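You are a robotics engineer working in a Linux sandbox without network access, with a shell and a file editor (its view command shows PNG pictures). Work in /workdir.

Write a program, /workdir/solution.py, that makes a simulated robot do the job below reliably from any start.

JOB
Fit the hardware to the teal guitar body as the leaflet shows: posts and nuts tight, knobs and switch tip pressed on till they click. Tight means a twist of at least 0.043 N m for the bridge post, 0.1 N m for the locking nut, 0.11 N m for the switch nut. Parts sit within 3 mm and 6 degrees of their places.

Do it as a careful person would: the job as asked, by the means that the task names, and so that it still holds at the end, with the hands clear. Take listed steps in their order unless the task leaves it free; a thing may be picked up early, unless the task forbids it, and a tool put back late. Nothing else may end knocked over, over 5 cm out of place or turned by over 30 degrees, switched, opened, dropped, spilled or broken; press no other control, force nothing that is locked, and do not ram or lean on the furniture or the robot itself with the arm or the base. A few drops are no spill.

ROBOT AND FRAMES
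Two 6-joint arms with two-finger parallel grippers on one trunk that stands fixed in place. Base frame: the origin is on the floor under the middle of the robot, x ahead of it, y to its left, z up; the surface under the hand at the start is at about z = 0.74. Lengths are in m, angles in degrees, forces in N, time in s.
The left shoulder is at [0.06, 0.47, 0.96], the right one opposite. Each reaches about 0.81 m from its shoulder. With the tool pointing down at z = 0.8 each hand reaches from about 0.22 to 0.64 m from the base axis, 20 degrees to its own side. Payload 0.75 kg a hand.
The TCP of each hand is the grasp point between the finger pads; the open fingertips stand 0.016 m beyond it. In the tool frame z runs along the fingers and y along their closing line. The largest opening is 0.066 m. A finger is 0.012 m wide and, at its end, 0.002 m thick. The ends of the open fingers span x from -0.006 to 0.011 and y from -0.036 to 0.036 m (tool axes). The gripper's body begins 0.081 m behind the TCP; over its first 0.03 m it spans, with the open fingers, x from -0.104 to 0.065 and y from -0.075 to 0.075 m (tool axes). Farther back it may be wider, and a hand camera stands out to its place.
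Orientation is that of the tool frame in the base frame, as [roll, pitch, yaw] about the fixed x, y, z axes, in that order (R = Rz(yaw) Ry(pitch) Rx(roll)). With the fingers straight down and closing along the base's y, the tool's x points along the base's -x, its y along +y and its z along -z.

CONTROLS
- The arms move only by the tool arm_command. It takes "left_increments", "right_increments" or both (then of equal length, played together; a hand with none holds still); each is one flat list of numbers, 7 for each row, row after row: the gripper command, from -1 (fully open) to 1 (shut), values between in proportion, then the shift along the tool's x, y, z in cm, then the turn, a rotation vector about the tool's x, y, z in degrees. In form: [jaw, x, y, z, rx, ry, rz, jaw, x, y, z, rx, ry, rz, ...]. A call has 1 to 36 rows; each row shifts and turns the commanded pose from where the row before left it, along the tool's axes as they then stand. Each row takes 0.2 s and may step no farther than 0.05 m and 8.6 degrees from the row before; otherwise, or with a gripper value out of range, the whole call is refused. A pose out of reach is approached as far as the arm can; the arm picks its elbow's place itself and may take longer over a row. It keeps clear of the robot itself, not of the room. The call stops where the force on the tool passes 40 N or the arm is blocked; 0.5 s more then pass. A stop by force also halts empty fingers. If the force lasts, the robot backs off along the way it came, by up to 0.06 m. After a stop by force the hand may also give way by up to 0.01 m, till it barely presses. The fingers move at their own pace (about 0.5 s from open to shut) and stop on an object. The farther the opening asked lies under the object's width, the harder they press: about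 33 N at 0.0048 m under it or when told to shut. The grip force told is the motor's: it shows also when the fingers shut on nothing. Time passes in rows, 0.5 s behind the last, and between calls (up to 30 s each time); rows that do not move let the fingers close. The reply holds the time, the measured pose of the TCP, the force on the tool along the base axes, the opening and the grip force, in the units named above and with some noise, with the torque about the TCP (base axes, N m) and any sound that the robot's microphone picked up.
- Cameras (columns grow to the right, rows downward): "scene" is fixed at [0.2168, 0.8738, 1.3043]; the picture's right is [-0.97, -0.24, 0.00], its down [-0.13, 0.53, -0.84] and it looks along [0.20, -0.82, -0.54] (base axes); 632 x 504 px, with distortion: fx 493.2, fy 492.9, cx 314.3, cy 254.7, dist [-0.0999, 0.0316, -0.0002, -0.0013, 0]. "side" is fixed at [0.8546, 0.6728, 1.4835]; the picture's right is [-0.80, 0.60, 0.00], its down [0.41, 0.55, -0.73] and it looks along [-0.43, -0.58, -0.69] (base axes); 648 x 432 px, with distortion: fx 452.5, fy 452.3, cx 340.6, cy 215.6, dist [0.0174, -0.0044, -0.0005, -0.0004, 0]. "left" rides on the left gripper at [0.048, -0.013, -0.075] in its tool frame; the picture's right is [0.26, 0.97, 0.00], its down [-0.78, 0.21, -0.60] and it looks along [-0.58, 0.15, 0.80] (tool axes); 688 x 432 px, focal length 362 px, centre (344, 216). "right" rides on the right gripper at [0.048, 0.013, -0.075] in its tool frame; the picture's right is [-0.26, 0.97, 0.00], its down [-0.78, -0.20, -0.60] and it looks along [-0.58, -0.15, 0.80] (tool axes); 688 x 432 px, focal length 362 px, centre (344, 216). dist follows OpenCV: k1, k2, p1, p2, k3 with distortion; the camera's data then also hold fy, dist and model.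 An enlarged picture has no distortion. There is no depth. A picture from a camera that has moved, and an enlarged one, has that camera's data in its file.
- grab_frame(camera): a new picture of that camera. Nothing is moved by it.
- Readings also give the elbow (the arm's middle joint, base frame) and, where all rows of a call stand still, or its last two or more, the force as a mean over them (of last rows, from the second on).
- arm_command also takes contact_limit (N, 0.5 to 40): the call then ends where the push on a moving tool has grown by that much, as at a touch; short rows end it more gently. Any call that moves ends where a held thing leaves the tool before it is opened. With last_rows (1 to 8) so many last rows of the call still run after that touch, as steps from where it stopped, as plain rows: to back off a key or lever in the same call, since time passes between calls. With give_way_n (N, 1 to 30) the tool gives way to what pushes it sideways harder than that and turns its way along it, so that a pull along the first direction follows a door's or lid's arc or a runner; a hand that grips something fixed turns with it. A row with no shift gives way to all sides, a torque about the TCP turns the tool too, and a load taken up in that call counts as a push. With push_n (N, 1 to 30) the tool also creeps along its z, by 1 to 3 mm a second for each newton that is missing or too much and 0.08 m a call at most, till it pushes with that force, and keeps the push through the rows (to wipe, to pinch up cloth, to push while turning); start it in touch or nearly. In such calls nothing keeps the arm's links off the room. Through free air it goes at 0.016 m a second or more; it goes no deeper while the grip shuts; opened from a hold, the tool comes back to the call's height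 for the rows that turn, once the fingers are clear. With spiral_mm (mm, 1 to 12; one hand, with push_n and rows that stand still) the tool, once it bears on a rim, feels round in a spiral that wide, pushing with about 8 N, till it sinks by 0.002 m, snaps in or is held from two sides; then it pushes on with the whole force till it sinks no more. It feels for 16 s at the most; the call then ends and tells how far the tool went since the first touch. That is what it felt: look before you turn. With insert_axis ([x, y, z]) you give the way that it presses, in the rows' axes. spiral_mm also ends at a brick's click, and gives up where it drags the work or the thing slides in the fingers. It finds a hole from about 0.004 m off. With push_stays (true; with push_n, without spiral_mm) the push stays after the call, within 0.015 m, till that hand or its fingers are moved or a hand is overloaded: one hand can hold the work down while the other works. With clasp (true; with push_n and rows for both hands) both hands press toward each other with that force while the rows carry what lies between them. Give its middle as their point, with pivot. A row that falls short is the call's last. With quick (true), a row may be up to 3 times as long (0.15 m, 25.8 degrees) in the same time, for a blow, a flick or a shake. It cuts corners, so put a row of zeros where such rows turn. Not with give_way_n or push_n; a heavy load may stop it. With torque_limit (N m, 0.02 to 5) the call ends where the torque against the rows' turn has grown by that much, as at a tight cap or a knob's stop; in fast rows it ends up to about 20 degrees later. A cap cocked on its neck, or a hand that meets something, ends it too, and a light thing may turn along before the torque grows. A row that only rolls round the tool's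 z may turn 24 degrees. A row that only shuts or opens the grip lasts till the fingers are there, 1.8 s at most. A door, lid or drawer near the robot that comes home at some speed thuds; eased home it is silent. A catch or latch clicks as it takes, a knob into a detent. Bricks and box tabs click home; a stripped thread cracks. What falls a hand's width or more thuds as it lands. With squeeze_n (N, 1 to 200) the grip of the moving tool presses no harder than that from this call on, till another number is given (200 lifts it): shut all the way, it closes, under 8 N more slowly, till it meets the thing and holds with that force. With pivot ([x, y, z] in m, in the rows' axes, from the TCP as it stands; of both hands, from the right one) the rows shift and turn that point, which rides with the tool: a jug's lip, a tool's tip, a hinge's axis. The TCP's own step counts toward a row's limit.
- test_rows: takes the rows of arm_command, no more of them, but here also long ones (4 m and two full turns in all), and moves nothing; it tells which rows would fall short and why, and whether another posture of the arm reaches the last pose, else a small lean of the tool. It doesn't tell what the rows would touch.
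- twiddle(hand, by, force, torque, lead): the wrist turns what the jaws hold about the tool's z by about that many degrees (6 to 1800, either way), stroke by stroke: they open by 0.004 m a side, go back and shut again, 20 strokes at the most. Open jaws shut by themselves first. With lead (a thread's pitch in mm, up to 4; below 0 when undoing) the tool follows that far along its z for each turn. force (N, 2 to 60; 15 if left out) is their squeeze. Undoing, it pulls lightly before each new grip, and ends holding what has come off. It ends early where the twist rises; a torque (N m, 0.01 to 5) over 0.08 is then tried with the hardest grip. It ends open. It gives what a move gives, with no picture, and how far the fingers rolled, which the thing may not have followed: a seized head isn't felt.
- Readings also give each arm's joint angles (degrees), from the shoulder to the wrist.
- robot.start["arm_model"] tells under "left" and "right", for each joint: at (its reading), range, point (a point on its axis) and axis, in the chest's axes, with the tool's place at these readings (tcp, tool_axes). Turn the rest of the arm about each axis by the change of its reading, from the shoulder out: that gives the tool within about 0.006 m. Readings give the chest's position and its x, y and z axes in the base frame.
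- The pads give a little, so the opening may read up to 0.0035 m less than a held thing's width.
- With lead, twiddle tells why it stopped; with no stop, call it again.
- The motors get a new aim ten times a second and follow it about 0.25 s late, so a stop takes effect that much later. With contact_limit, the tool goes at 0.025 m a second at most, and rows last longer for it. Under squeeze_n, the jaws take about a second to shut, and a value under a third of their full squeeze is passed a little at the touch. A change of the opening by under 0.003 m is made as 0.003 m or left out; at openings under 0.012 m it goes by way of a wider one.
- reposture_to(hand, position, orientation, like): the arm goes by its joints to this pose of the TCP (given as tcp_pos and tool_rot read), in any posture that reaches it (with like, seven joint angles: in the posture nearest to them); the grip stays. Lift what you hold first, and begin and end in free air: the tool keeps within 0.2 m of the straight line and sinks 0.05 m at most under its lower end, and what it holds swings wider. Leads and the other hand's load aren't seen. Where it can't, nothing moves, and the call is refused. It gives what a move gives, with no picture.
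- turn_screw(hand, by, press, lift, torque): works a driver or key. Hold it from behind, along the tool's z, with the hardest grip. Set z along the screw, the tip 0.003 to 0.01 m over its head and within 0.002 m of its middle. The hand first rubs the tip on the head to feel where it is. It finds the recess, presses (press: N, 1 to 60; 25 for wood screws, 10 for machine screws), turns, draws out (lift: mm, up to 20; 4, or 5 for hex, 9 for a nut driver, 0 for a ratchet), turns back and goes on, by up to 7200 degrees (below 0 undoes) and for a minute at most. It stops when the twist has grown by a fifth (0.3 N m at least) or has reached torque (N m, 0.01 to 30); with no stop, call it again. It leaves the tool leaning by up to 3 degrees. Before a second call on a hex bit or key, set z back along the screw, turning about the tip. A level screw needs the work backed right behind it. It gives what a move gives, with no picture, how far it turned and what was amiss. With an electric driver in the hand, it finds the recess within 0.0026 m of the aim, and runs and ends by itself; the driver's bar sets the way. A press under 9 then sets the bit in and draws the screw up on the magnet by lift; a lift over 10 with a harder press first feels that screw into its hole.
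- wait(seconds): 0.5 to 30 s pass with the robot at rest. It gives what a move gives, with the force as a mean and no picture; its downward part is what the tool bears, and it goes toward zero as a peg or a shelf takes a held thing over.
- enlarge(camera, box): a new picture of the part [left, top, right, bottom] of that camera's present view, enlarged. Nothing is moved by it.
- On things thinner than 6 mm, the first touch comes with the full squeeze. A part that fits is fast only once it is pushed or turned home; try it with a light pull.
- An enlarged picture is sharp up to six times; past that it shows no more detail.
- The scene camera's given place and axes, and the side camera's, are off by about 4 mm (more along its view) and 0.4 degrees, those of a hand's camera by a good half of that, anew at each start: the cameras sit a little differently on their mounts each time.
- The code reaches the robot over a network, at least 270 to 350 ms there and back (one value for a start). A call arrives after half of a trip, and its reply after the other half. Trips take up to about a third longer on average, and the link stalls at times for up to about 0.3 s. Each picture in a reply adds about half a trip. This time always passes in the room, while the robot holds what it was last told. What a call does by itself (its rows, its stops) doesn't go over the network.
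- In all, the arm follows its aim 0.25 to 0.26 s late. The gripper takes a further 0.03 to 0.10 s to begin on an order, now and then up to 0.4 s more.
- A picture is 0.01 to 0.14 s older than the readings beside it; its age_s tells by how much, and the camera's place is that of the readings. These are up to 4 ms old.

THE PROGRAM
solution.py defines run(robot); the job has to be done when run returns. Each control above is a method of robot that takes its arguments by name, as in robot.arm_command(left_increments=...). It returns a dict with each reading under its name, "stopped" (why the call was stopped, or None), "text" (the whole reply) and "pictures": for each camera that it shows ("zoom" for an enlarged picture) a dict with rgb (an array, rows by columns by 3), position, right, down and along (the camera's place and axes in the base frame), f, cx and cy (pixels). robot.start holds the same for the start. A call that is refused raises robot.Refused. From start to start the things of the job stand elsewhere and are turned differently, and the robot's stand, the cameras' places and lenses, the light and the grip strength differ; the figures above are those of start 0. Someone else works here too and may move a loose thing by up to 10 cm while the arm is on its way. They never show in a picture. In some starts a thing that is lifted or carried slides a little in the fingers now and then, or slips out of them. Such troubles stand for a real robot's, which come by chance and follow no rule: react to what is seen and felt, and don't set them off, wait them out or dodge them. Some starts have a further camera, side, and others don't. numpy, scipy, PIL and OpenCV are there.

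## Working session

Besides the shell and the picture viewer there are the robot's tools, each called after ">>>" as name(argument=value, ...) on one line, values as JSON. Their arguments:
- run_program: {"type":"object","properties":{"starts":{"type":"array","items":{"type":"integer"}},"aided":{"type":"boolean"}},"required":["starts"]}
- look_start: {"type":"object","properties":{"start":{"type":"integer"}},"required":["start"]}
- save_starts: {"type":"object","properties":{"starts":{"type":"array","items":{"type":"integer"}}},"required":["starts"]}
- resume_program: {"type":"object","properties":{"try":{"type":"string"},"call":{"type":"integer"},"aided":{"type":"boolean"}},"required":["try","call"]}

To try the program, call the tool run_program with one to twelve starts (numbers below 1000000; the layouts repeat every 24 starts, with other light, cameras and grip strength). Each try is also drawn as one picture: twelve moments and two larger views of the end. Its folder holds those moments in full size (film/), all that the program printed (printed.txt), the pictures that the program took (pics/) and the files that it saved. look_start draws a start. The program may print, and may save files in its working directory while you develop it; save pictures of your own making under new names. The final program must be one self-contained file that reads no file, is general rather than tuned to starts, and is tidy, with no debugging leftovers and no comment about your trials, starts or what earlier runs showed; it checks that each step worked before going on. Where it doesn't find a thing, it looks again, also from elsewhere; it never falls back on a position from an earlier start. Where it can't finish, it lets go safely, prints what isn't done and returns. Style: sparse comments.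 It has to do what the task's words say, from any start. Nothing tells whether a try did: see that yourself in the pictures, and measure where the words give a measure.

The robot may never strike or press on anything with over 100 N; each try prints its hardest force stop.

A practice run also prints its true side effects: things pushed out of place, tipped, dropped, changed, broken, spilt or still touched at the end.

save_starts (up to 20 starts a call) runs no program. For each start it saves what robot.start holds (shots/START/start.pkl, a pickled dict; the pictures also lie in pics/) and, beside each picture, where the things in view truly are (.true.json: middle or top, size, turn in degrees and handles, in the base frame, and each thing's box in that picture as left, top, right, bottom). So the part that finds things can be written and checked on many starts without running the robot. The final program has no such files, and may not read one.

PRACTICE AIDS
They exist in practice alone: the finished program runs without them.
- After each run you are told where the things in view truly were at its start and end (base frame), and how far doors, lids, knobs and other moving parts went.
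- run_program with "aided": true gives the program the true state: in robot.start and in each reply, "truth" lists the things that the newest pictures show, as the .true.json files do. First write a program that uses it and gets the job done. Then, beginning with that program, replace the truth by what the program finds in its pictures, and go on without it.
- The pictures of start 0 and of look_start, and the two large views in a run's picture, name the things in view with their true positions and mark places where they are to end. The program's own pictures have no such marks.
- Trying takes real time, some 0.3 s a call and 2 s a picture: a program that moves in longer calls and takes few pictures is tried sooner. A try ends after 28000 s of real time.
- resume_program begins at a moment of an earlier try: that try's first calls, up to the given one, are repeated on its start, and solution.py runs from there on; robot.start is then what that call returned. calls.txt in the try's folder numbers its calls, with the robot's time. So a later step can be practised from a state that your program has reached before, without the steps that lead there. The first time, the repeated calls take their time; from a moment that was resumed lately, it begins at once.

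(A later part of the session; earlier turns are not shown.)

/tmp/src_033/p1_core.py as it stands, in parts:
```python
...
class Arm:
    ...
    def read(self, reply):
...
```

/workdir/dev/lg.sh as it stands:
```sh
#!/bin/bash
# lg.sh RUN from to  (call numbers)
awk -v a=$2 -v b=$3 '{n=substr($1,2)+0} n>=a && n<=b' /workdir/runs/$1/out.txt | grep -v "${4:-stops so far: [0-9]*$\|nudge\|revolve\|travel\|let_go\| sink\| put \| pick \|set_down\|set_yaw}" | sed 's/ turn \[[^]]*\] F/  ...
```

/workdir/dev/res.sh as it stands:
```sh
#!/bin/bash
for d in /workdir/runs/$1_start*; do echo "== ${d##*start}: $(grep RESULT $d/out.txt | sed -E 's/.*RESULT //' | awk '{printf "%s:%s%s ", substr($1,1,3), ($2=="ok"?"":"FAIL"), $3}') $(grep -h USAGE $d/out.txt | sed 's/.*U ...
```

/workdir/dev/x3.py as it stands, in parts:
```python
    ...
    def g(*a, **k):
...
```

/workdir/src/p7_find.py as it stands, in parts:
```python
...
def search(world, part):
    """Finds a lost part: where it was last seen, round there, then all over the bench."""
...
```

```bash
cd /workdir; cat src/p7_find.py
```

```text
# ---------------------------------------------------------------- finding the parts

CLEAR = 0.56


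def unexplained(world, chart, on_body):
    """Cells of the bench, or of the body, where nothing is known to lie."""
    outline = world.body @ (BODY_OUTLINE * MM)
    free = chart.inside(outline, -4 * MM) if on_body else ~chart.inside(outline, 0.004)
    for part in world.parts:
        if part.pose is not None:
            free &= ~chart.inside(footprint(part.kind.shape, part.pose), 4 * MM)
    free[:chart.index((world.front - 0.015, 0))[0]] = False
    return free


def find_flat(world, kind, pictures, z):
    """Matches and poses of a flat part that lies at height z, up to the first clear one."""
    shape = kind.shape
    chart = Chart(z + shape.curves[0][0][2] * MM, 2 * MM, (0.2, -0.8), (0.88, 0.6)).gather(pictures)
    chart.tensor *= unexplained(world, chart, z > world.table + 0.03)[..., None]
    found, ways = [], level_freedom(0.004, 0.0004, 3)
    for pose in chart.seek(Drawn(shape.curves[0]), z, 12, kind.turns):
        views = best_views(pictures, pose.p, 5)
        fits = [fit(views, shape, pose + pose.R[:, 0] * k * MM, ways, (2, 1.4, 1, 0.7, 0.5), 1.5 * MM) for k in (0, -4, 4)]
        pose = max(fits, key=lambda f: f[1])[0]
        matches = [match * min(shown / 0.7, 1) for _, match, shown in fit_each(views, shape, pose, (1, 0.7, 0.5), 1.5 * MM)]
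        found.append((sum(sorted(matches)[-2:]) / 2, pose))
        if found[-1][0] > CLEAR:
            break
    return found


def specks(world, pictures, on_body):
    """Places where something small may lie, the clearest first."""
    chart = Chart(world.body.p[2] + 6 * MM if on_body else world.mat.p[2] + 2 * MM, 1.5 * MM).gather(pictures)
    a, b, c = cv2.split(cv2.GaussianBlur(chart.tensor, (0, 0), 3.3))
    tall = cv2.dilate(cv2.morphologyEx(np.uint8(world.hull > world.table + 0.03), cv2.MORPH_OPEN, disc(5)), disc(3))
    free = unexplained(world, chart, on_body)
    if not on_body:
        free &= (cv2.resize(tall, chart.shape[::-1]) == 0) & ~chart.inside(world.body @ (BODY_OUTLINE * MM), 0.018)
    known = [pose @ (np.array(at) * MM) for pose, things in ((world.mat, MAT_SOLIDS), (world.body, FIXTURES)) for _, at in things]
    found = [chart.point(at) for at in peaks((a + c) / 2 - np.hypot((a - c) / 2, b), 6, 0.1) if free[at]]
    found = [X for X in found if min(norm((X - there)[:2]) for there in known) > 5 * MM and norm((X - world.bot.nearer(X).shoulder)[:2]) < 0.8]
    return [np.r_[X[:2], world.support(X) + 6 * MM] for X in found]


def lying(shape, tilt, yaw):
    """The pose of a turned shape with its middle over the origin and its lowest point on the origin's level."""
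    R = about(2, rad(yaw)) @ about(1, rad(tilt))
    middle = R @ UP * shape.height / 2
    return Pose((-middle[0], -middle[1], -(shape.corners @ R[2]).min()), R)


def any_way(shift, angle):
    return freedom(*[('shift', way, shift) for way in np.eye(3)], *[('turn', way, angle) for way in np.eye(3)])


def yaws_at(tilt, step):
    return np.linspace(0, 360, 1 + int(360 / step * np.sin(rad(tilt))), endpoint=False)


def attitudes(kind, grain):
    """All the ways in which a part may be turned, a few grains apart at its edges."""
    step = deg(2.2 * grain / kind.shape.radius)
    if kind.round:
        step, most = min(1.5 * step, 22.5), 180 / len(kind.sides)
        angles = [(yaw, tilt, 0) for tilt in np.linspace(0, most, 1 + round(most / step)) for yaw in yaws_at(tilt, step)]
    else:
        angles = itertools.product(np.arange(0, 360 / kind.turns, step), np.arange(-4, 5, 2) * step, (0, -25, 25, -60, 60, -90, 90, 180))
    return Rotation.from_euler('ZYX', list(angles), degrees=True).as_matrix()


def edge_volume(world, pictures, chart):
    """Levels over a chart, and for eight directions how much of an edge the pictures agree on there that nothing known explains."""
    cells, heights = world.chart.index(chart.point(np.dstack(np.indices(chart.shape)))), world.with_parts(world.known)
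    high, low = cv2.dilate(heights, disc(1 + chart.cell / MM))[cells], cv2.erode(heights, disc(3))[cells]
    plain = (high - low < 1.2 * MM) & (high < world.floor[cells] + MM)
    clear = (world.floor[cells] > world.table - 0.01) & (world.ground[cells] < high + 0.045)
    levels, layers = np.arange(low.min(), high.max() + 0.025, 1.5 * chart.cell), []
    for chart.z in levels:
        a, b, c = cv2.split(chart.gather(pictures).tensor)
        across = np.array([a * x * x + 2 * b * x * y + c * y * y for x, y, _ in heading(np.arange(8) * 22.5).tolist()])
        edges = np.maximum(3 * across - 2 * (a + c), 0)
        edges = (edges - cv2.blur(edges.mean(0), (9, 9))) * (plain | (chart.z > high + chart.cell)) * clear
        layers.append(np.int16(100 * edges - 5 - 30 * (chart.z < low - 2 * chart.cell)))
    return levels, np.stack(layers, 1)


def rummage(world, kind, pictures, X, reach):
    """Likely poses of a part within reach of X, however it may lie, from wide pictures; the best first."""
    shape, cell = kind.shape, max(kind.shape.radius / 20, MM)
    chart = Chart(0, cell, X[:2] - reach - shape.radius, X[:2] + reach + shape.radius)
    levels, volume = edge_volume(world, pictures, chart)
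    pad, turns, found = int(norm(shape.corners - kind.middle, axis=1).max() / cell) + 2, attitudes(kind, cell), []
    best, which = np.zeros((2, *volume.shape[1:]), np.int16)
    volume = np.pad(volume, [(0, 0)] + [(pad, pad)] * 3, constant_values=-10)
    windows = np.lib.stride_tricks.sliding_window_view(volume, best.shape, (1, 2, 3))
    for i, R in enumerate(turns):
        points, tangents = shape.edges(R[2] * 0.25, 3 * cell)
        points, tangents, total = (points - kind.middle) @ R.T, tangents @ R.T, np.zeros_like(best)
        taps = np.c_[np.round(-bearing(tangents) / 22.5) % 8, np.round(points / cell / (1, 1, 1.5))[:, [2, 0, 1]] + pad]
        taps = taps[abs(tangents[:, 2]) < 0.8].astype(int)
        taps = taps[np.unique(taps[:, [0, 2, 3]] // (2, 1, 1), axis=0, return_index=True)[1]]
        for tap in taps:
            total += windows[tuple(tap)]
        total = np.int16(total * np.float32(len(taps) ** -0.7))
        which[total > best] = i
        np.maximum(best, total, out=best)
    for x, y in peaks(np.float32(best.max(0)), max(8 * MM, shape.radius / 2) / cell)[:16]:
        z = best[:, x, y].argmax()
        R, middle = turns[which[z, x, y]], np.r_[chart.point((x, y))[:2], levels[z]]
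        if best_views(pictures, middle, 5):
            found.append(appraise(kind, best_views(pictures, middle, 5), Pose(middle - R @ kind.middle, R)))
    return [pose for _, pose in sorted(found, key=lambda f: -f[0])]


def guesses(shape, poses, pictures, X, reach, heights):
    """The poses, each at the place within reach of X and at one of the heights where it explains most edges; the best first."""
    grain, views, found = max(0.6 * MM, shape.radius / 42), [], []
    steps = np.arange(-reach, reach, grain)
    grid = np.stack(np.meshgrid(X[0] + steps, X[1] + steps, heights), -1).reshape(-1, 3)
    for picture in pictures:
        small = picture.shrunk(grain / picture.grain(X))
        shifts = np.round(small.project(grid) - small.project(X)).astype(int)
        r = min(abs(shifts).max(), 48)
        views.append((small, r, tuple(np.clip(shifts + r, 0, 2 * r).T[::-1])))
    for pose in poses:
        total = 0
        for small, r, cells in views:
            _, uv, n = outline_in(small, shape, pose + X, 2.5 * grain)
            total = total + scores(small, uv, n, r)[cells] - 0.25 * len(uv)
        found.append((total.max(), pose + grid[total.argmax()]))
    return [pose for _, pose in sorted(found, key=lambda f: -f[0])]


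def appraise(kind, pictures, pose):
    """Fits a pose to close-ups; gives its merit, which is about the length of edges in mm that it explains beyond chance, and itself."""
    slacks, step = ((0.9, 0.6, 0.4, 0.3), MM) if kind.round else ((2, 1.4, 1, 0.7, 0.5, 0.35), 1.5 * MM)
    pose = fit(pictures, kind.shape, pose, any_way(2 * MM, 10), slacks, step, pose @ kind.middle)[0]
    merits = [(match - kind.chance) * p.sees(outline_in(p, kind.shape, pose, MM)[0]).sum() - 1.5 * (norm(seen.p - pose.p) / MM) ** 2
              for p, (seen, match, _) in zip(pictures, fit_each(pictures, kind.shape, pose, slacks[-4:], step))]
    return np.mean(merits) - 25 * (len(merits) < 2), pose


def best_of(kind, pictures, poses):
    found = [appraise(kind, pictures, pose) for pose in poses]
    found.append(appraise(kind, pictures, max(found, key=lambda f: f[0])[1] @ kind.over))
    return sorted(found, key=lambda f: -f[0])


def identify(world, kind, pictures, X):
    """Merits and poses of a small part that rests on the bench near X."""
    low = min(world.support(X + 0.022 * heading(a)) for a in range(0, 360, 30))
    high = max(world.support(X + 0.016 * heading(a)) for a in range(0, 360, 30))
    uneven = 0 < high - low < 0.015
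    levels = np.linspace(low, high, 6) if uneven else np.unique([low, world.support(X), high])
    poses = [lying(kind.shape, tilt, yaw) for tilt in {*kind.rests, *range(0, 181 * uneven, 15)}
             for yaw in yaws_at(tilt, 10 if tilt == 90 else 16)]
    poses = guesses(kind.shape, poses, pictures, X, 0.015, levels)
    level_ones = [pose for pose in poses[3:] if abs(pose.axis[2]) < 0.01 or abs(pose.axis[2]) > 0.999]
    return best_of(kind, pictures, poses[:3] + level_ones[:1 + 2 * uneven])


def scrutinise(kind, pictures, pose):
    """Merits and poses of a part that lies near a pose, however it may be turned."""
    X, turns = pose @ kind.middle, attitudes(kind, 0.8 * MM) if kind.round else None
    if not kind.round:
        angles = itertools.product(np.add.outer(range(0, 360, 180 * kind.turns), (-4, 0, 4)).ravel(), (-7, 0, 7), range(0, 360, 18))
        turns = pose.R @ Rotation.from_euler('ZYX', list(angles), degrees=True).as_matrix()
    poses = [Pose(-R @ kind.middle, R) for R in turns]
    return best_of(kind, pictures, [pose] + guesses(kind.shape, poses, pictures, X, 0.014, X[2] + np.arange(-9, 10, 1.5) * MM)[:5])


def missing(world, kind=None):
    held = [arm.held for arm in world.bot.arms]
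    return [p for p in world.parts if p.pose is None and p not in held and kind in (None, p.kind)]


def missing_small(world):
    return list(dict.fromkeys(part.kind for part in missing(world) if part.kind.round))


def taken(world, X, margin):
    loose = [part for part in world.parts if part.pose is not None and part.kind.round and not part.fitted]
    return any(norm(part.middle() - X) < part.kind.shape.radius + margin for part in loose)


def assign(world, found):
    """Gives the missing parts the best of these (merit, pose, kind) that make sense."""
    clutter, chart = cv2.dilate(world.hull, disc(2)) > world.table + 0.05, Chart(0, 4 * MM)
    for part in world.parts:
        if part.pose is not None and not part.kind.round:
            clutter |= chart.inside(footprint(part.kind.shape, part.pose), 4 * MM)
    for merit, pose, kind in sorted(found, key=lambda f: -f[0]):
        middle = pose @ kind.middle
        mirage = sum(norm(middle - X) < 4 * MM for X in world.vain_grasps) > 2
        mirage |= merit < 1.2 * kind.sure and clutter[chart.index(middle)] and middle[2] < world.body.p[2] - 0.015
        if missing(world, kind) and not mirage and not (kind.round and taken(world, middle, 0.)) and world.admits(kind.shape, pose):
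            part = min(missing(world, kind), key=lambda part: 1 if part.last is None else norm(part.middle(part.last) - middle))
            part.pose = world.resting(kind.shape, pose)
            world.clear_away(kind.shape, pose)
    world.build(world.body, world.mat)


def examine(world, spots):
    """Takes a close look at these places; assigns the small parts that show clearly there, and gives the fainter finds."""
    views = [(X, pictures) for X, pictures in zip(spots, close_ups(world, spots, 0.027)) if pictures]
    world.examined += spots
    found = [(*f, kind) for X, pictures in views for kind in missing_small(world) for f in identify(world, kind, pictures, X)]
    assign(world, [f for f in found if f[0] > 5])
    found += [(merit - 5, pose, kind) for X, pictures in views if not taken(world, X, 8 * MM) for kind in missing_small(world)
              for merit, pose in scrutinise(kind, pictures, Pose(X - kind.middle))]
    assign(world, [f for f in found if f[0] > 5])
    return [f for f in found if f[0] > -10]


def hunt_flat(world, part, pictures):
    found, faint = [], []
    for z in np.array([14 * MM] * (part.kind is GUARDS) + [0, BODY_DEPTH]) + world.table:
        if all(match < CLEAR for match, _ in found):
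            found += find_flat(world, part.kind, pictures, z)
    for match, pose in sorted(found, key=lambda f: -f[0])[:3]:
        if match > CLEAR and part.last is None:
            part.pose = pose
            world.clear_away(part.kind.shape, pose)
        elif match > 0.38:
            faint += inspect(world, part.kind, pose)
        if part.pose is not None:
            break
    assign(world, faint)
    if part.kind is GUARDS and part.last is None and part.pose is not None and abs(part.pose.p[2] - world.table - 14 * MM) < 4 * MM:
        world.stand = part.pose
        world.build(world.body, world.mat)


def hunt(world, pictures, near=None):
    """Seeks all missing parts in wide pictures: first near a point or round the mat, and where it has not yet looked closely."""
    def small():
        return sum(part.kind.round for part in missing(world))

    def lateness(entry):
        rank, X = entry
        likely = abs((world.mat.inv @ X)[1] - 0.03) < 0.22 and X[2] < world.table + 0.03 if near is None else norm(X - near) < 0.12
        return (rank + 3) * (1 if likely else 4) + 25 * sum(norm(X - old) < 6 * MM for old in world.examined)

    for part in missing(world):
        if not part.kind.round and part.pose is None:
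            hunt_flat(world, part, pictures)
    spots, faint = [entry for on_body in (False, True) if small() for entry in enumerate(specks(world, pictures, on_body))], []
    spots = [X for _, X in sorted(spots, key=lateness) if near is None or norm(X - near) < 0.2]
    for _ in range(5):
        spots, batch = [X for X in spots if not taken(world, X, 8 * MM)], []
        for X in spots:
            if len(batch) < small() + 2 and all(norm(X - other) > 0.02 for other in batch):
                batch.append(X)
        if not batch or not small():
            break
        faint += examine(world, batch)
        spots = [X for X in spots if min(norm(X - other) for other in batch) > 0.008]
    checked = []
    for _, pose, kind in sorted(faint, key=lambda f: -f[0]):
        X = pose @ kind.middle
        if missing(world, kind) and len(checked) < 3 and not taken(world, X, 4 * MM) and all(norm(X - old) > 0.01 for old in checked):
            checked.append(X)
            faint += inspect(world, kind, pose)
    assign(world, [f for f in faint if f[0] > 0])


def inspect(world, kind, pose):
    """Looks from three sides for a part near a pose; assigns it if it shows clearly, and gives the fainter finds."""
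    pictures = close_ups(world, [pose @ kind.middle], kind.shape.radius + 0.016)[0]
    found = scrutinise(kind, pictures, pose) if pictures else ()
    found = [(merit, pose, kind) for merit, pose in found if merit > (0.25 if kind.round else 0.45) * kind.sure]
    assign(world, [f for f in found if f[0] > kind.sure])
    return found


def search(world, part):
    """Finds a lost part: where it was last seen, round there, then all over the bench."""
    bot, kind, faint, part.just_seen = world.bot, part.kind, [], True
    if part.last is not None:
        X = part.middle(part.last)
        if world.admits(kind.shape, part.last):
            faint += inspect(world, kind, part.last)
        X[2] = world.support(X) + 6 * MM
        if part.pose is None:
            arm, around = bot.nearer(X), [X + 0.08 * heading(a) for a in range(0, 360, 60)] + [X]
            pictures = [arm.look() for _ in visit(arm, around, 0.02, 5, (0.22, 0.3), world.obstacles(), stops=9)]
            for pose in rummage(world, kind, pictures, X, 0.115)[:3]:
                faint += inspect(world, kind, pose)
                if part.pose is not None:
                    return
            assign(world, faint)
            hunt(world, pictures, X)
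    if part.pose is None:
        for arm in bot.arms:
            travel(arm, PARK, world.obstacles())
        hunt(world, sweep(bot.left) + sweep(bot.right))
    if part.pose is None:
        world.vain_grasps.clear()
        raise Trouble('the %s is nowhere to be seen' % kind.name)


def follow_body(world, arm):
    """Finds the body anew, as it may have been pushed; what lies on it goes along."""
    old = world.body
    targets = old @ (np.array(STUDS + POTS[::3] + GUARD_PINS + SWITCHES) * MM)
    pictures = [arm.look() for _ in visit(arm, targets, 0.04, 2, (0.22, 0.3), world.obstacles(), stops=4)]
    new = Chart(old.p[2], 4 * MM, old.p[:2] - 0.38, old.p[:2] + 0.38).gather(pictures).seek(BODY, old.p[2], 1)[0]
    new, match, _ = fit(pictures, BODY, new, level_freedom(0.005, 0, 2), (4, 3, 2, 1.4, 1, 0.7, 0.5), 1.5 * MM)
    world.body_checked = True
    if match > 0.3 and norm(new @ old.inv @ targets - targets, axis=1).max() > 3 * MM:
        for part in world.parts:
            if part.pose is not None and world.support(part.middle()) > world.table + 0.03:
                part.pose = new @ old.inv @ part.pose
        world.build(new, world.mat)


def take_bearings(world, prior):
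    """Calibrates both arms finely on close-ups of the fixtures."""
    marks = [(0, shape, at) for shape, at in FIXTURES] + [(1, shape, at) for shape, at in MAT_MARKS]
    poses, pictures, sightings = (world.body, world.mat), [], []
    targets = [poses[thing] @ (np.array(at) * MM + UP * 5 * MM) for thing, _, at in marks]
    halves = [0.045 if shape is CAVITY else 0.024 for _, shape, _ in marks]
    for arm in world.bot.arms:
        for chosen in visit(arm, targets, halves, 3, (0.12, 0.19), world.obstacles(), 3, 10):
            for k in chosen:
                (thing, shape, at), picture = marks[k], arm.look(targets[k], halves[k])
                seen = sighting(picture, shape, at, poses[thing])
                if seen:
                    picture.rgb, picture.levels = None, {}
                    pictures.append(picture)
                    sightings.append((thing, *seen))
    require(len(sightings) > 20, 'the fixtures of the body do not show')
    poses, miss = calibrate_finely(world.bot.arms, pictures, sightings, poses, prior)
    require(miss < MM, 'the cameras do not agree')
    world.build(*poses)


def survey(bot):
    for arm in bot.arms:
        arm.reset()
        arm.move([PARK])
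    pictures = sweep(bot.left) + sweep(bot.right)
    prior, top = calibrate_roughly(bot.arms, pictures), BENCH + BODY_DEPTH
    things = [(shape, Chart(z, cell).gather(pictures).seek(shape, z, 1)[0]) for shape, z, cell in ((BODY, top, 4 * MM), (MAT, BENCH + MAT_DEPTH, 3 * MM))]
    world = World(bot, *calibrate_on(bot.arms, pictures, things, top, prior, (5, 4, 3, 2, 1.5, 1, 0.7, 0.5)), pictures)
    take_bearings(world, prior)
    counts = {GUARDS: 1, RINGS: 2, PICKUPS: 2, TAILPIECES: 1, BRIDGES: 1, POSTS: 2, SPACERS: 2, NUTS: 2, KNOBS: 4, TIPS: 1}
    world.parts = [Part(kind) for kind, count in counts.items() for _ in range(count)]
    world.parts += [Part(kind, world.mat @ Pose(np.array(at) * MM)) for kind, (_, at) in zip((WASHERS, SWITCH_NUTS), MAT_MARKS[2:])]
    hunt(world, [picture.arm.place_picture(picture) for picture in pictures])
    return world
```

```bash
cd /workdir; for s in 120 122 123 125 126 128 131 132 134 140; do echo "== $s"; grep "TROUBLE\|held thing left\|stopped" runs/033_start$s/out.txt | grep -v "set_down TROUBLE\|aim_by TROUBLE the arm\|put TROUBLE the arm" | sed 's/  */ /g' | cut -c1-130; grep best_stroke runs/033_start$s/out.txt | sed 's/  */ /g; s/.*best_stroke 0s//' | tr '\n' ';'; echo; done
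```

```text
== 120
[383 760s] >> arm_command stopped in row 6 (left hand): the held thing left the tool; the commanded pose is now the measured one
[384 761s] pick TROUBLE the arm was stopped
[952 1903s] >> arm_command stopped in row 3 (left hand): the held thing left the tool; the commanded pose is now the measured one
[953 1904s] screw TROUBLE the hand was stopped
[1055 2126s] put TROUBLE the pickup has shifted in the fingers
[1295 2627s] >> arm_command stopped in row 3 (right hand): the held thing left the tool; the commanded pose is now the measured on
[1296 2629s] pick TROUBLE the arm was stopped
[1415 2920s] >> arm_command stopped in row 7 (right hand): the held thing left the tool; the commanded pose is now the measured on
[1416 2921s] lift_off TROUBLE the arm was stopped
[1437 2967s] >> arm_command stops so far: 1 | stopped in row 4 (right hand): the arm was blocked; the commanded pose is now the me
[1438 2969s] travel TROUBLE the arm was stopped on its way
[1440 2973s] >> arm_command stops so far: 1 | stopped in row 9 (right hand): the held thing left the tool; the commanded pose is n
[1452 3000s] aim_by TROUBLE the place does not show where it should be
[1452 3000s] put TROUBLE the place does not show where it should be
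 (left, P[-2.4 -0.6 24.6] tilt 157.5 yaw -165.0, 120) ; (left, P[ 0. 3.3 24.4] tilt 180.0 yaw -90.0, 300) ; (left, P[ 0.5 0.1 21.3] tilt 180.0 yaw -165.0, 210) ; (left, P[ 0. 3.3 18.8] tilt 180.0 yaw -90.0, 300) ; (left, P[ 2.9 1.6 18.8] tilt 180.0 yaw -150.0, 240) ; (right, P[-3.3 0. 19.9] tilt 180.0 yaw 0.0, 300) ;
== 122
[263 530s] pick TROUBLE the bridge post is not where it was
[955 1886s] home TROUBLE the hand did not get there
[955 1886s] screw TROUBLE the hand did not get there
 (left, P[-0.5 -0.3 24.8] tilt 165.0 yaw -150.0, 135) ; (left, P[ 0. 3.3 24.4] tilt 180.0 yaw -90.0, 300) ; (left, P[ 2.9 1.6 21.3] tilt 180.0 yaw -150.0, 225) ; (left, P[ 0. 3.3 18.8] tilt 180.0 yaw -90.0, 285) ; (left, P[ 0. 3.3 18.8] tilt 180.0 yaw -90.0, 285) ; (right, P[ 0. 1.4 20.9] tilt 165.0 yaw -90.0, 120) ;
== 123
[371 705s] pick TROUBLE the bridge post is not where it was
[1413 2808s] pick TROUBLE the knob is not where it was
 (left, P[-0.5 -0.1 24.8] tilt 165.0 yaw -165.0, 120) ; (left, P[ 0. 3.3 24.4] tilt 180.0 yaw -90.0, 300) ; (left, P[ 0. 3.3 21.3] tilt 180.0 yaw -90.0, 285) ; (left, P[ 0. 3.3 18.8] tilt 180.0 yaw -90.0, 285) ; (right, P[ 0. 1.4 20.9] tilt 165.0 yaw -90.0, 120) ;
== 125
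 (left, P[-2.6 0. 26.5] tilt 150.0 yaw 180.0, 90) ; (left, P[-0.5 -0.1 24.8] tilt 165.0 yaw -165.0, 135) ; (left, P[-0.4 -0.1 21.1] tilt 157.5 yaw -165.0, 120) ; (left, P[ 0. 3.3 21.3] tilt 180.0 yaw -90.0, 300) ; (right, P[-3.2 0.9 18.6] tilt 180.0 yaw -15.0, 300) ;
== 126
[407 750s] pick TROUBLE the bridge post is not where it was
[641 1228s] pick TROUBLE the spacer is not where it was
 (left, P[-2.6 0. 26.5] tilt 150.0 yaw 180.0, 90) ; (left, P[-0.5 -0.3 24.8] tilt 165.0 yaw -150.0, 150) ; (left, P[-2.5 -0.7 20.9] tilt 150.0 yaw -165.0, 120) ; (left, P[ 0. 3.3 21.3] tilt 180.0 yaw -90.0, 285) ; (right, P[-0.5 0.1 19.9] tilt 180.0 yaw -15.0, 300) ;
== 128
[843 1688s] pick TROUBLE the locking nut is not where it was
[1586 3340s] pick TROUBLE the knob is not where it was
[1870 3952s] aim_by TROUBLE the place does not show where it should be
[1870 3952s] put TROUBLE the place does not show where it should be
 (left, P[-2.4 -0.6 24.6] tilt 157.5 yaw -165.0, 135) ; (left, P[-0.9 3.2 24.4] tilt 180.0 yaw -75.0, 300) ; (left, P[ 0. 3.3 21.3] tilt 180.0 yaw -90.0, 285) ; (left, P[ 3.2 0.9 21.3] tilt 180.0 yaw -165.0, 225) ; (right, P[-3.3 0. 19.9] tilt 180.0 yaw 0.0, 300) ;
== 131
[1263 2637s] aim_by TROUBLE the place does not show where it should be
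[1263 2637s] put TROUBLE the place does not show where it should be
[1647 3459s] aim_by TROUBLE the place does not show where it should be
[1647 3459s] put TROUBLE the place does not show where it should be
 (left, P[-0.5 -0.1 24.8] tilt 165.0 yaw -165.0, 120) ; (left, P[-0.9 3.2 24.4] tilt 180.0 yaw -75.0, 300) ; (left, P[ 2.9 1.6 21.3] tilt 180.0 yaw -150.0, 225) ; (left, P[ 0. 3.3 21.3] tilt 180.0 yaw -90.0, 285) ; (right, P[ 0. -1.2 20.2] tilt 165.0 yaw -90.0, 120) ;
== 132
[388 770s] pick TROUBLE the bridge post is not where it was
[567 1156s] pick TROUBLE the tailpiece is not where it was
[1169 2493s] pick TROUBLE the fingers missed the switch washer
 (left, P[-0.5 -0.1 24.8] tilt 165.0 yaw -165.0, 120) ; (left, P[-0.9 3.2 24.4] tilt 180.0 yaw -75.0, 300) ; (left, P[ 0. 3.3 21.3] tilt 180.0 yaw -90.0, 285) ; (left, P[ 0.8 0.8 21.6] tilt 172.5 yaw -135.0, 240) ; (right, P[ 0. 1.4 20.9] tilt 165.0 yaw -90.0, 120) ;
== 134
[398 761s] pick TROUBLE the bridge post is not where it was
[858 1597s] >> arm_command stopped in row 4 (left hand): the held thing left the tool; the commanded pose is now the measured one
[859 1598s] screw TROUBLE the hand was stopped
[1016 1906s] home TROUBLE the hand did not get there
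[1016 1906s] screw TROUBLE the hand did not get there
 (left, P[-2.6 0. 26.5] tilt 150.0 yaw 180.0, 90) ; (left, P[-0.5 -0.1 24.8] tilt 165.0 yaw -165.0, 135) ; (left, P[-3.9 -1. 22.7] tilt 157.5 yaw -165.0, 120) ; (left, P[ 1.4 -0.4 22.3] tilt 165.0 yaw 165.0, 75) ; (left, P[ 0. 3.3 18.8] tilt 180.0 yaw -90.0, 300) ; (left, P[ 2.9 1.6 18.8] tilt 180.0 yaw -150.0, 240) ; (right, P[-3.2 0.9 19.9] tilt 180.0 yaw -15.0, 300) ;
== 140
 (right, P[ 0. -1.4 24.4] tilt 150.0 yaw -90.0, 105) ; (right, P[-3.3 0. 24.4] tilt 180.0 yaw 0.0, 300) ; (left, P[-2.6 0. 20.9] tilt 150.0 yaw 180.0, 90) ; (left, P[ 1.7 0.5 21. ] tilt 165.0 yaw -165.0, 135) ; (right, P[-3.2 0.9 18.6] tilt 180.0 yaw -15.0, 300) ;
```

```bash
cd /workdir; dev/lg.sh 033_start120 1392 1460 "stops so far: [0-9]*$" | cut -c1-170; echo; dev/lg.sh 033_start131 1235 1266 "stops so far: [0-9]*$" | cut -c1-170
```

```text
[1392 2875s] check_load 0s 0.7521 s213 grip [-0.05 0.36 1.78] axis [-0.12 0. -0.99] q[61. 46. 73. -2. 52. 0.] open 17.4 sq 25
[1392 2875s] pick 24s 
[1392 2875s] plan_place 0s Place(P[ 566.1 -137.8 791.9] t0.0 y-0.7) 
[1393 2882s] travel 6s right q[ 33. 63. 27. 3. 82. -43.] open 17.4 sq 25
[1395 2883s] aim_by 8s [-1.8 -0.79 0.91] s214
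[1396 2883s] check_load 0s 0.7943 s215 grip [-0.06 0.36 1.82] axis [-0.12 0. -0.99] q[ 33. 63. 29. 3. 81. -42.] open 17.4 sq 25
[1397 2887s] set_y4s miss [-0.51 0.33 1.26] turn [-0.03 0.08 0.07]
[1398 2889s] nudge [-0.54 0.32 -4.87] got [-0.1 0.3 -3.13] strain [-0.52 0.23 -0.44] F [ 8.1 5.3 -1.4]
[1399 2890s] nudge [-0.44 0.02 -2.62] got [-1.29 -0.74 -4.48] strain [-0.22 -0.05 -0.02] F [ 8.7 6. -0.7]
[1399 2890s] home 3s miss [0.85 0.76 1.86]
[1400 2892s] nudge [ 0.85 0.76 -7. ] got [ 1.46 0.72 -5.28] strain [-0.41 -0.15 -0.8 ] F [ 6.4 4.6 -0.5]
[1401 2894s] nudge [-0.61 0.04 -4.78] got [-1.14 -0.94 -6.63] strain [-0.5 0.66 -0.01] F [ 8. 5. -0.5]
[1402 2896s] nudge [0.53 0.99 0.07] got [0.25 0.31 0.13] strain [-0.52 1. 0.02] F [ 5.2 1.9 -0.8]
[1403 2897s] nudge [ 0.28 0.68 -0.06] got [-0.04 -0.03 -0. ] strain [-0.38 1.59 0.07] F [1.1 0.4 0.2]
[1404 2899s] nudge [ 0.32 0.71 -0.06] got [0.34 0. 0.07] strain [-0.41 2.12 0.11] F [ 1. 0.8 -0.1]
[1405 2900s] nudge [-0.02 0.71 -0.13] got [ 0.02 -0.1 -1.1 ] strain [-1.29 2.5 0.05] F [5.3 1. 3.7]
[1406 2902s] nudge [-0.03 0.81 0.97] got [-0.04 -0.03 -0. ] strain [-1.49 3.37 0.09] F [4.6 1.3 2.2]
[1407 2903s] home 13s miss [0.33 0.97 0.76]
[1408 2905s] nudge [ 0.33 0.97 -2.5 ] got [ 0.52 0.48 -0.02] strain [-0.7 0.64 -3.16] F [3.5 0.5 0.6]
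[1408 2905s] sink 2s 
[1409 2906s] bear 2.0 got [ 0.07 -0.19 -0.23] z 799.3 F [-8.9 -5.2 4.1]
[1410 2908s] bear 4.5 got [ 0.1 0. -0.16] z 799.2 F [-8.6 -5.4 7.8]
[1410 2908s] settle 3s 0.002234 
[1410 2908s] put 33s [-1.8 -0.79 0.91] 
[1411 2913s] revolve 0..120 lag [ 0.43 0.15 -1.25 -0.02 0.53 0.28] tq 0.040 [-4.3 -4.6 4.3] open 17.4 sq 25 at [ 0.63 -1.18 7.86]
[1412 2914s] bear -3.0 got [-0.65 0.03 3.66] z 804.3 F [-11.6 -10. -5. ]
[1413 2916s] start_thread 8s 
[1415 2920s] >> arm_command stopped in row 7 (right hand): the held thing left the tool; the commanded pose is now the measured one
[1416 2921s] lift_off TROUBLE the arm was stopped
[1416 2921s] set_down TROUBLE the arm was stopped
[1419 2927s] recover 6s 
[1421 2932s] travel 3s right q[ 29. 46. 50. 10. 69. 101.] open 65.9 sq 0
[1423 2937s] travel 5s right q[ 19. 43. 52. 22. 81. -19.] open 65.9 sq 0
[1425 2944s] travel 7s right q[ 25. 50. 47. 16. 71. -157.] open 65.9 sq 0
[1426 2944s] assign 1 top [('switch nut', 55)] -> [('switch nut', 'P[ 563.7 -140.7 804.7] t173.0 y-0.5')]
[1426 2944s] inspect 17s ((54.74, P[ 563.3 -140.7 807.6] t173.0 y-0.5, switch nut), (21.36, P[ 564.6 -141.4 803.4] t13.6 y179.7, switch nut), (10.66, P[ 564.5 -142.4 804.
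[1426 2944s] search 17s 
[1426 2944s] plan_take 0s (right, P[ 563.3 -140.7 807.6] t173.0 y-125.8, P[ 0.5 0. -11.8] t15.0 y0.0, 0.019) switch nut
[1427 2951s] travel 7s right q[ 35. 43. 66. -0. 49. -22.] open 33.0 sq 0
[1429 2952s] spot 0s (P[ 563.7 -139.7 804.2] t173.0 y-126.7, 0.4956) s219 was P[ 563.3 -140.7 807.6] t173.0 y-125.8
[1430 2955s] set_y3s miss [0.43 0.99 1.49] turn [ 0.04 0.13 -0.21]
[1431 2957s] nudge [ 1.38 1.05 -3.73] got [-0.99 -1.34 -7.33] strain [0.14 0.1 0.07] F [-1.5 -1.8 1.3]
[1432 2959s] nudge [ 3.18 1.79 -5.87] got [ 2.62 1.18 -6.68] strain [0.37 0.26 0.25] F [-5.6 -4.1 0.4]
[1433 2960s] nudge [ 0.74 0.49 -1.18] got [ 0.83 0.81 -1.72] strain [0.38 0.27 0.17] F [-5.2 -2.8 0.9]
[1433 2960s] home 5s miss [-0.09 -0.32 0.54]
[1436 2964s] check_load 0s 0.5595 s220 grip [-0.59 0.28 -4.78] axis [0.27 0.01 0.96] q[ 35. 47. 65. -1. 50. -20.] open 17.5 sq 25
[1436 2964s] pick 21s 
[1436 2964s] plan_place 0s Place(P[ 566.1 -137.8 791.9] t0.0 y-0.7) 
[1437 2967s] >> arm_command stops so far: 1 | stopped in row 4 (right hand): the arm was blocked; the commanded pose is now the measured one
[1438 2969s] travel TROUBLE the arm was stopped on its way
[1438 2969s] aim_by TROUBLE the arm was stopped on its way
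[1438 2969s] put TROUBLE the arm was stopped on its way
[1438 2969s] set_down TROUBLE the arm was stopped on its way
[1440 2973s] >> arm_command stops so far: 1 | stopped in row 9 (right hand): the held thing left the tool; the commanded pose is now the measured one
[1441 2974s] recover 6s 
[1441 2974s] plan_place 0s Place(P[ 566.1 -137.8 791.9] t0.0 y-0.7) 
[1442 2978s] travel 4s right q[ 38. 52. 50. -15. 67. 57.] open 0.0 sq 20
[1445 2985s] travel 6s right q[ 74. 48. 40. -20. 65. 89.] open 0.0 sq 20
[1447 2990s] travel 5s right q[ 41. 43. 46. 13. 96. -21.] open 0.0 sq 19
[1449 2996s] travel 6s right q[ 69. 24. 86. -37. 63. -101.] open 0.0 sq 20
[1451 3000s] travel 4s right q[ 46. 43. 35. -1. 95. -131.] open 0.0 sq 19
[1452 3000s] follow_body 20s P[489. 70.9 790.1] t0.0 y-3.6
[1452 3000s] aim_by TROUBLE the place does not show where it should be
[1452 3000s] put TROUBLE the place does not show where it should be
[1452 3000s] set_down TROUBLE the place does not show where it should be
[1455 3009s] recover 9s 
[1457 3014s] travel 2s right q[ 28. 42. 58. 18. 73. -146.] open 65.9 sq 0
[1459 3018s] travel 4s right q[ 41. 31. 79. -15. 42. -100.] open 65.9 sq 0

[1235 2572s] check_load 0s 0.7608 s206 grip [ 4.07 -0.2 1.5 ] axis [-0.24 0. -0.97] q[ 30. 57. 40. 13. 74. -47.] open 17.5 sq 33
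[1236 2576s] set_y4s miss [-0.29 0.37 0.49] turn [ 0.27 0. -0.04]
[1237 2577s] nudge [-0.29 0.46 -5.26] got [-0.52 -0.19 -6.41] strain [0.06 0.01 0.04] F [ 8.2 4.1 -0.6]
[1237 2577s] home 2s miss [ 0.23 0.65 -0.11]
[1238 2579s] nudge [ 0.23 0.65 -7. ] got [ 0.88 0.84 -5.32] strain [-0.32 0.13 -0.27] F [ 4.3 2.4 -0.3]
[1239 2581s] nudge [-0.66 -0.19 -5.75] got [-1.32 -0.33 -6.63] strain [-0.05 0.1 0.03] F [5.4 2.1 0.3]
[1240 2582s] nudge [ 0.66 0.14 -1.86] got [ 0.41 0.32 -1.4 ] strain [ 0.01 0.07 -0.01] F [2.8 1.7 0.2]
[1240 2582s] home 5s miss [ 0.26 -0.18 -0.47]
[1241 2584s] nudge [ 0.26 -0.18 -2.5 ] got [ 0.58 -0.37 -1.85] strain [-0.37 0.26 -0.5 ] F [3.8 0.1 1.7]
[1242 2586s] nudge [-0.32 0.18 -2.32] got [ 0.14 0.03 -0.16] strain [-0.12 -0.2 -1.45] F [3. 0.3 7.6]
[1242 2586s] sink 3s 
[1243 2587s] bear 2.0 got [-0.14 -0.02 -0.08] z 796.7 F [-7.3 -3.8 3.4]
[1244 2589s] bear 4.5 got [-0.02 -0.01 -0.1 ] z 796.6 F [-7.6 -4. 7.4]
[1244 2589s] settle 3s 0.001679 
[1244 2589s] put 27s [ 0.59 0.58 -0.59] 
[1245 2594s] revolve 0..112 lag [ 0.4 -0.11 -0.73 -0.29 0.03 0.41] tq 0.090 [-4.2 -4. 5. ] open 17.3 sq 33 at [ 3.1 -2.54 7.29]
[1246 2595s] bear -3.0 got [-1.47 -0.09 3.97] z 802.1 F [-10.3 -8.2 -13. ]
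[1247 2597s] start_thread 8s 
[1249 2601s] lift_off 4s 
[1249 2601s] set_down TROUBLE the switch nut did not catch
[1251 2606s] recover 5s 
[1251 2606s] plan_place 0s Place(P[ 565.6 -130.9 791.4] t0.0 y0.2) 
[1252 2612s] travel 6s right q[ 30. 57. 41. 13. 74. -48.] open 17.1 sq 33
[1255 2618s] travel 5s right q[42. 32. 56. 21. 90. 32.] open 17.1 sq 33
[1257 2623s] travel 5s right q[ 24. 34. 65. 34. 83. 115.] open 17.1 sq 33
[1259 2626s] travel 3s right q[ 37. 35. 61. 22. 71. 155.] open 17.1 sq 33
[1262 2637s] travel 11s right q[ 45. 35. 52. -4. 81. -135.] open 17.1 sq 33
[1263 2637s] follow_body 24s P[488.4 80.2 789.6] t0.0 y-0.9
[1263 2637s] aim_by TROUBLE the place does not show where it should be
[1263 2637s] put TROUBLE the place does not show where it should be
[1263 2637s] set_down TROUBLE the place does not show where it should be
[1265 2644s] recover 8s 
[1265 2644s] plan_place 0s Place(P[ 561.1 -129.9 791.4] t0.0 y-0.9) 
[1266 2649s] travel 5s right q[ 31. 56. 43. 13. 72. -47.] open 17.1 sq 33
```

```bash
cd /workdir; cat > /tmp/a.py <<'E'
import glob,re
for f in sorted(glob.glob('/workdir/runs/03[013]_*/out.txt')+glob.glob('/workdir/runs/02[89]_*/out.txt')):
    L=open(f).read().split('\n'); kind=''
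    for i,l in enumerate(L):
        if '=====' in l: kind=l.split('=====')[1].strip()
        if 'bear -3.0' in l:
            m=re.search(r'got \[([^]]*)\].*F \[([^]]*)\]',l); g=[float(x) for x in m[1].split()]; F=[float(x) for x in m[2].split()]
            st=[x for x in L[i:i+6] if 'start_thread' in x][0].split('start_thread')[1].split()[1:]
            s=[x for x in L[max(0,i-12):i] if ' settle ' in x][-1:]
            nxt=[x.split(']',1)[1].strip()[:60] for x in L[i:i+400] if 'TROUBLE' in x or 'RESULT' in x][:1]
            if g[2]>1.2 or 'SWITCH' in kind: print(f.split('/')[-2],kind,'rise',g[2],'Fz',F[2],st,'left',round(float(s[0].split()[-1])*1000,1) if s else '',nxt)
E
python /tmp/a.py
```

```text
029_start27 SWITCH_NUTS rise 0.21 Fz -3.9 ['120'] left 2.4 []
029_start29 SWITCH_NUTS rise 0.4 Fz -11.4 ['295'] left 1.4 ['search TROUBLE the knob is nowhere to be seen']
029_start32 POSTS rise 6.19 Fz -2.6 [] left 0.1 ['set_down TROUBLE the bridge post did not catch']
029_start32 POSTS rise 5.92 Fz -1.9 [] left 0.2 ['set_down TROUBLE the bridge post did not catch']
029_start32 POSTS rise 7.22 Fz -2.6 [] left -0.8 ['set_down TROUBLE the bridge post did not catch']
029_start32 POSTS rise 8.53 Fz -0.9 [] left 0.1 ['set_down TROUBLE the bridge post did not catch']
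029_start32 POSTS rise 5.87 Fz -3.9 [] left 0.1 ['set_down TROUBLE the bridge post did not catch']
029_start32 POSTS rise 5.45 Fz -2.6 [] left 0.3 ['set_down TROUBLE the bridge post did not catch']
029_start32 POSTS rise 4.82 Fz -1.6 [] left -0.9 ['set_down TROUBLE the bridge post did not catch']
029_start32 POSTS rise 4.58 Fz -1.9 [] left 0.1 ['set_down TROUBLE the bridge post did not catch']
029_start32 POSTS rise 4.15 Fz -3.1 [] left -2.6 ['set_down TROUBLE the bridge post did not catch']
029_start32 POSTS rise 3.28 Fz -2.8 [] left -1.1 ['set_down TROUBLE the bridge post did not catch']
029_start32 POSTS rise 5.47 Fz -1.5 [] left -1.8 ['set_down TROUBLE the bridge post did not catch']
029_start32 POSTS rise 4.72 Fz -3.6 [] left -0.9 ['set_down TROUBLE the bridge post did not catch']
030_start35 SWITCH_NUTS rise 0.46 Fz -9.3 ['115'] left 1.4 ['RESULT SWITCH_NUTS ok 436']
030_start37 SWITCH_NUTS rise 0.1 Fz -9.3 ['115'] left 2.3 ['screw TROUBLE the hand was stopped']
030_start38 SWITCH_NUTS rise 0.11 Fz -8.3 ['295'] left 3.1 ['RESULT SWITCH_NUTS ok 320']
030_start39 SWITCH_NUTS rise 0.11 Fz -11.8 ['295'] left 1.6 ['RESULT SWITCH_NUTS ok 320']
030_start44 SWITCH_NUTS rise 0.28 Fz -7.8 ['280'] left 0.7 ['RESULT SWITCH_NUTS ok 323']
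030_start45 SWITCH_NUTS rise 0.34 Fz -10.4 ['295'] left 2.3 ['RESULT SWITCH_NUTS ok 314']
030_start46 SWITCH_NUTS rise 0.19 Fz -9.4 ['295'] left 1.9 ['RESULT SWITCH_NUTS ok 316']
030_start47 SWITCH_NUTS rise 0.19 Fz -6.6 ['95'] left 1.4 ['screw TROUBLE the hand was stopped']
031_start28 SWITCH_NUTS rise 0.09 Fz -11.3 ['295'] left 1.8 ['RESULT SWITCH_NUTS ok 325']
031_start31 SWITCH_NUTS rise 0.64 Fz -6.7 ['140'] left 1.2 ['RESULT SWITCH_NUTS ok 406']
031_start33 SWITCH_NUTS rise 0.16 Fz -5.3 ['90'] left 1.7 ['RESULT SWITCH_NUTS ok 447']
031_start34 SWITCH_NUTS rise 0.09 Fz -8.9 ['115'] left 2.1 ['RESULT SWITCH_NUTS ok 409']
031_start40 SWITCH_NUTS rise 0.18 Fz -4.0 ['120'] left 2.2 ['home TROUBLE the hand did not get there']
031_start42 POSTS rise 1.26 Fz -10.6 ['105'] left 1.0 ['home TROUBLE the hand did not get there']
031_start42 NUTS rise 1.69 Fz -12.2 ['100'] left 1.9 ['RESULT NUTS ok 379']
031_start42 SWITCH_NUTS rise 0.37 Fz -12.9 ['275'] left 1.6 ['RESULT SWITCH_NUTS ok 341']
031_start61 SWITCH_NUTS rise 0.11 Fz -6.5 ['115'] left 2.0 ['RESULT SWITCH_NUTS ok 418']
031_start63 SWITCH_NUTS rise 0.18 Fz -7.7 ['260'] left 1.5 ['RESULT SWITCH_NUTS ok 301']
031_start69 SWITCH_NUTS rise 0.38 Fz -13.5 ['295'] left 1.9 ['RESULT SWITCH_NUTS ok 306']
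031_start71 SWITCH_NUTS rise 0.3 Fz -8.5 ['95'] left 2.1 ['RESULT SWITCH_NUTS ok 463']
033_start120 POSTS rise 1.68 Fz -6.3 ['205'] left 0.6 ['RESULT POSTS ok 315']
033_start120 SWITCH_NUTS rise 3.66 Fz -5.0 [] left 2.2 ['lift_off TROUBLE the arm was stopped']
033_start121 SWITCH_NUTS rise -0.1 Fz -7.9 ['110'] left 3.1 []
033_start122 SWITCH_NUTS rise 0.4 Fz -5.1 ['105'] left 1.9 ['RESULT SWITCH_NUTS ok 458']
033_start123 SWITCH_NUTS rise 0.2 Fz -5.4 ['115'] left 2.1 ['RESULT SWITCH_NUTS ok 493']
033_start125 SWITCH_NUTS rise 0.76 Fz -12.5 ['295'] left 1.4 ['RESULT SWITCH_NUTS ok 429']
033_start126 SWITCH_NUTS rise -0.03 Fz -5.8 ['150'] left 2.2 ['RESULT SWITCH_NUTS ok 364']
033_start128 SWITCH_NUTS rise 0.66 Fz -12.8 ['295'] left 2.1 ['RESULT SWITCH_NUTS ok 351']
033_start131 SWITCH_NUTS rise 3.97 Fz -13.0 [] left 1.7 ['set_down TROUBLE the switch nut did not catch']
033_start131 SWITCH_NUTS rise 1.36 Fz -12.9 ['125'] left 1.6 ['RESULT SWITCH_NUTS ok 640']
033_start132 SWITCH_NUTS rise 0.0 Fz -5.4 ['115'] left 2.3 ['RESULT SWITCH_NUTS ok 490']
033_start134 SWITCH_NUTS rise 0.76 Fz -13.3 ['295'] left 2.7 ['RESULT SWITCH_NUTS ok 418']
033_start140 SWITCH_NUTS rise 0.31 Fz -13.6 ['295'] left 1.8 ['RESULT SWITCH_NUTS ok 358']
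```

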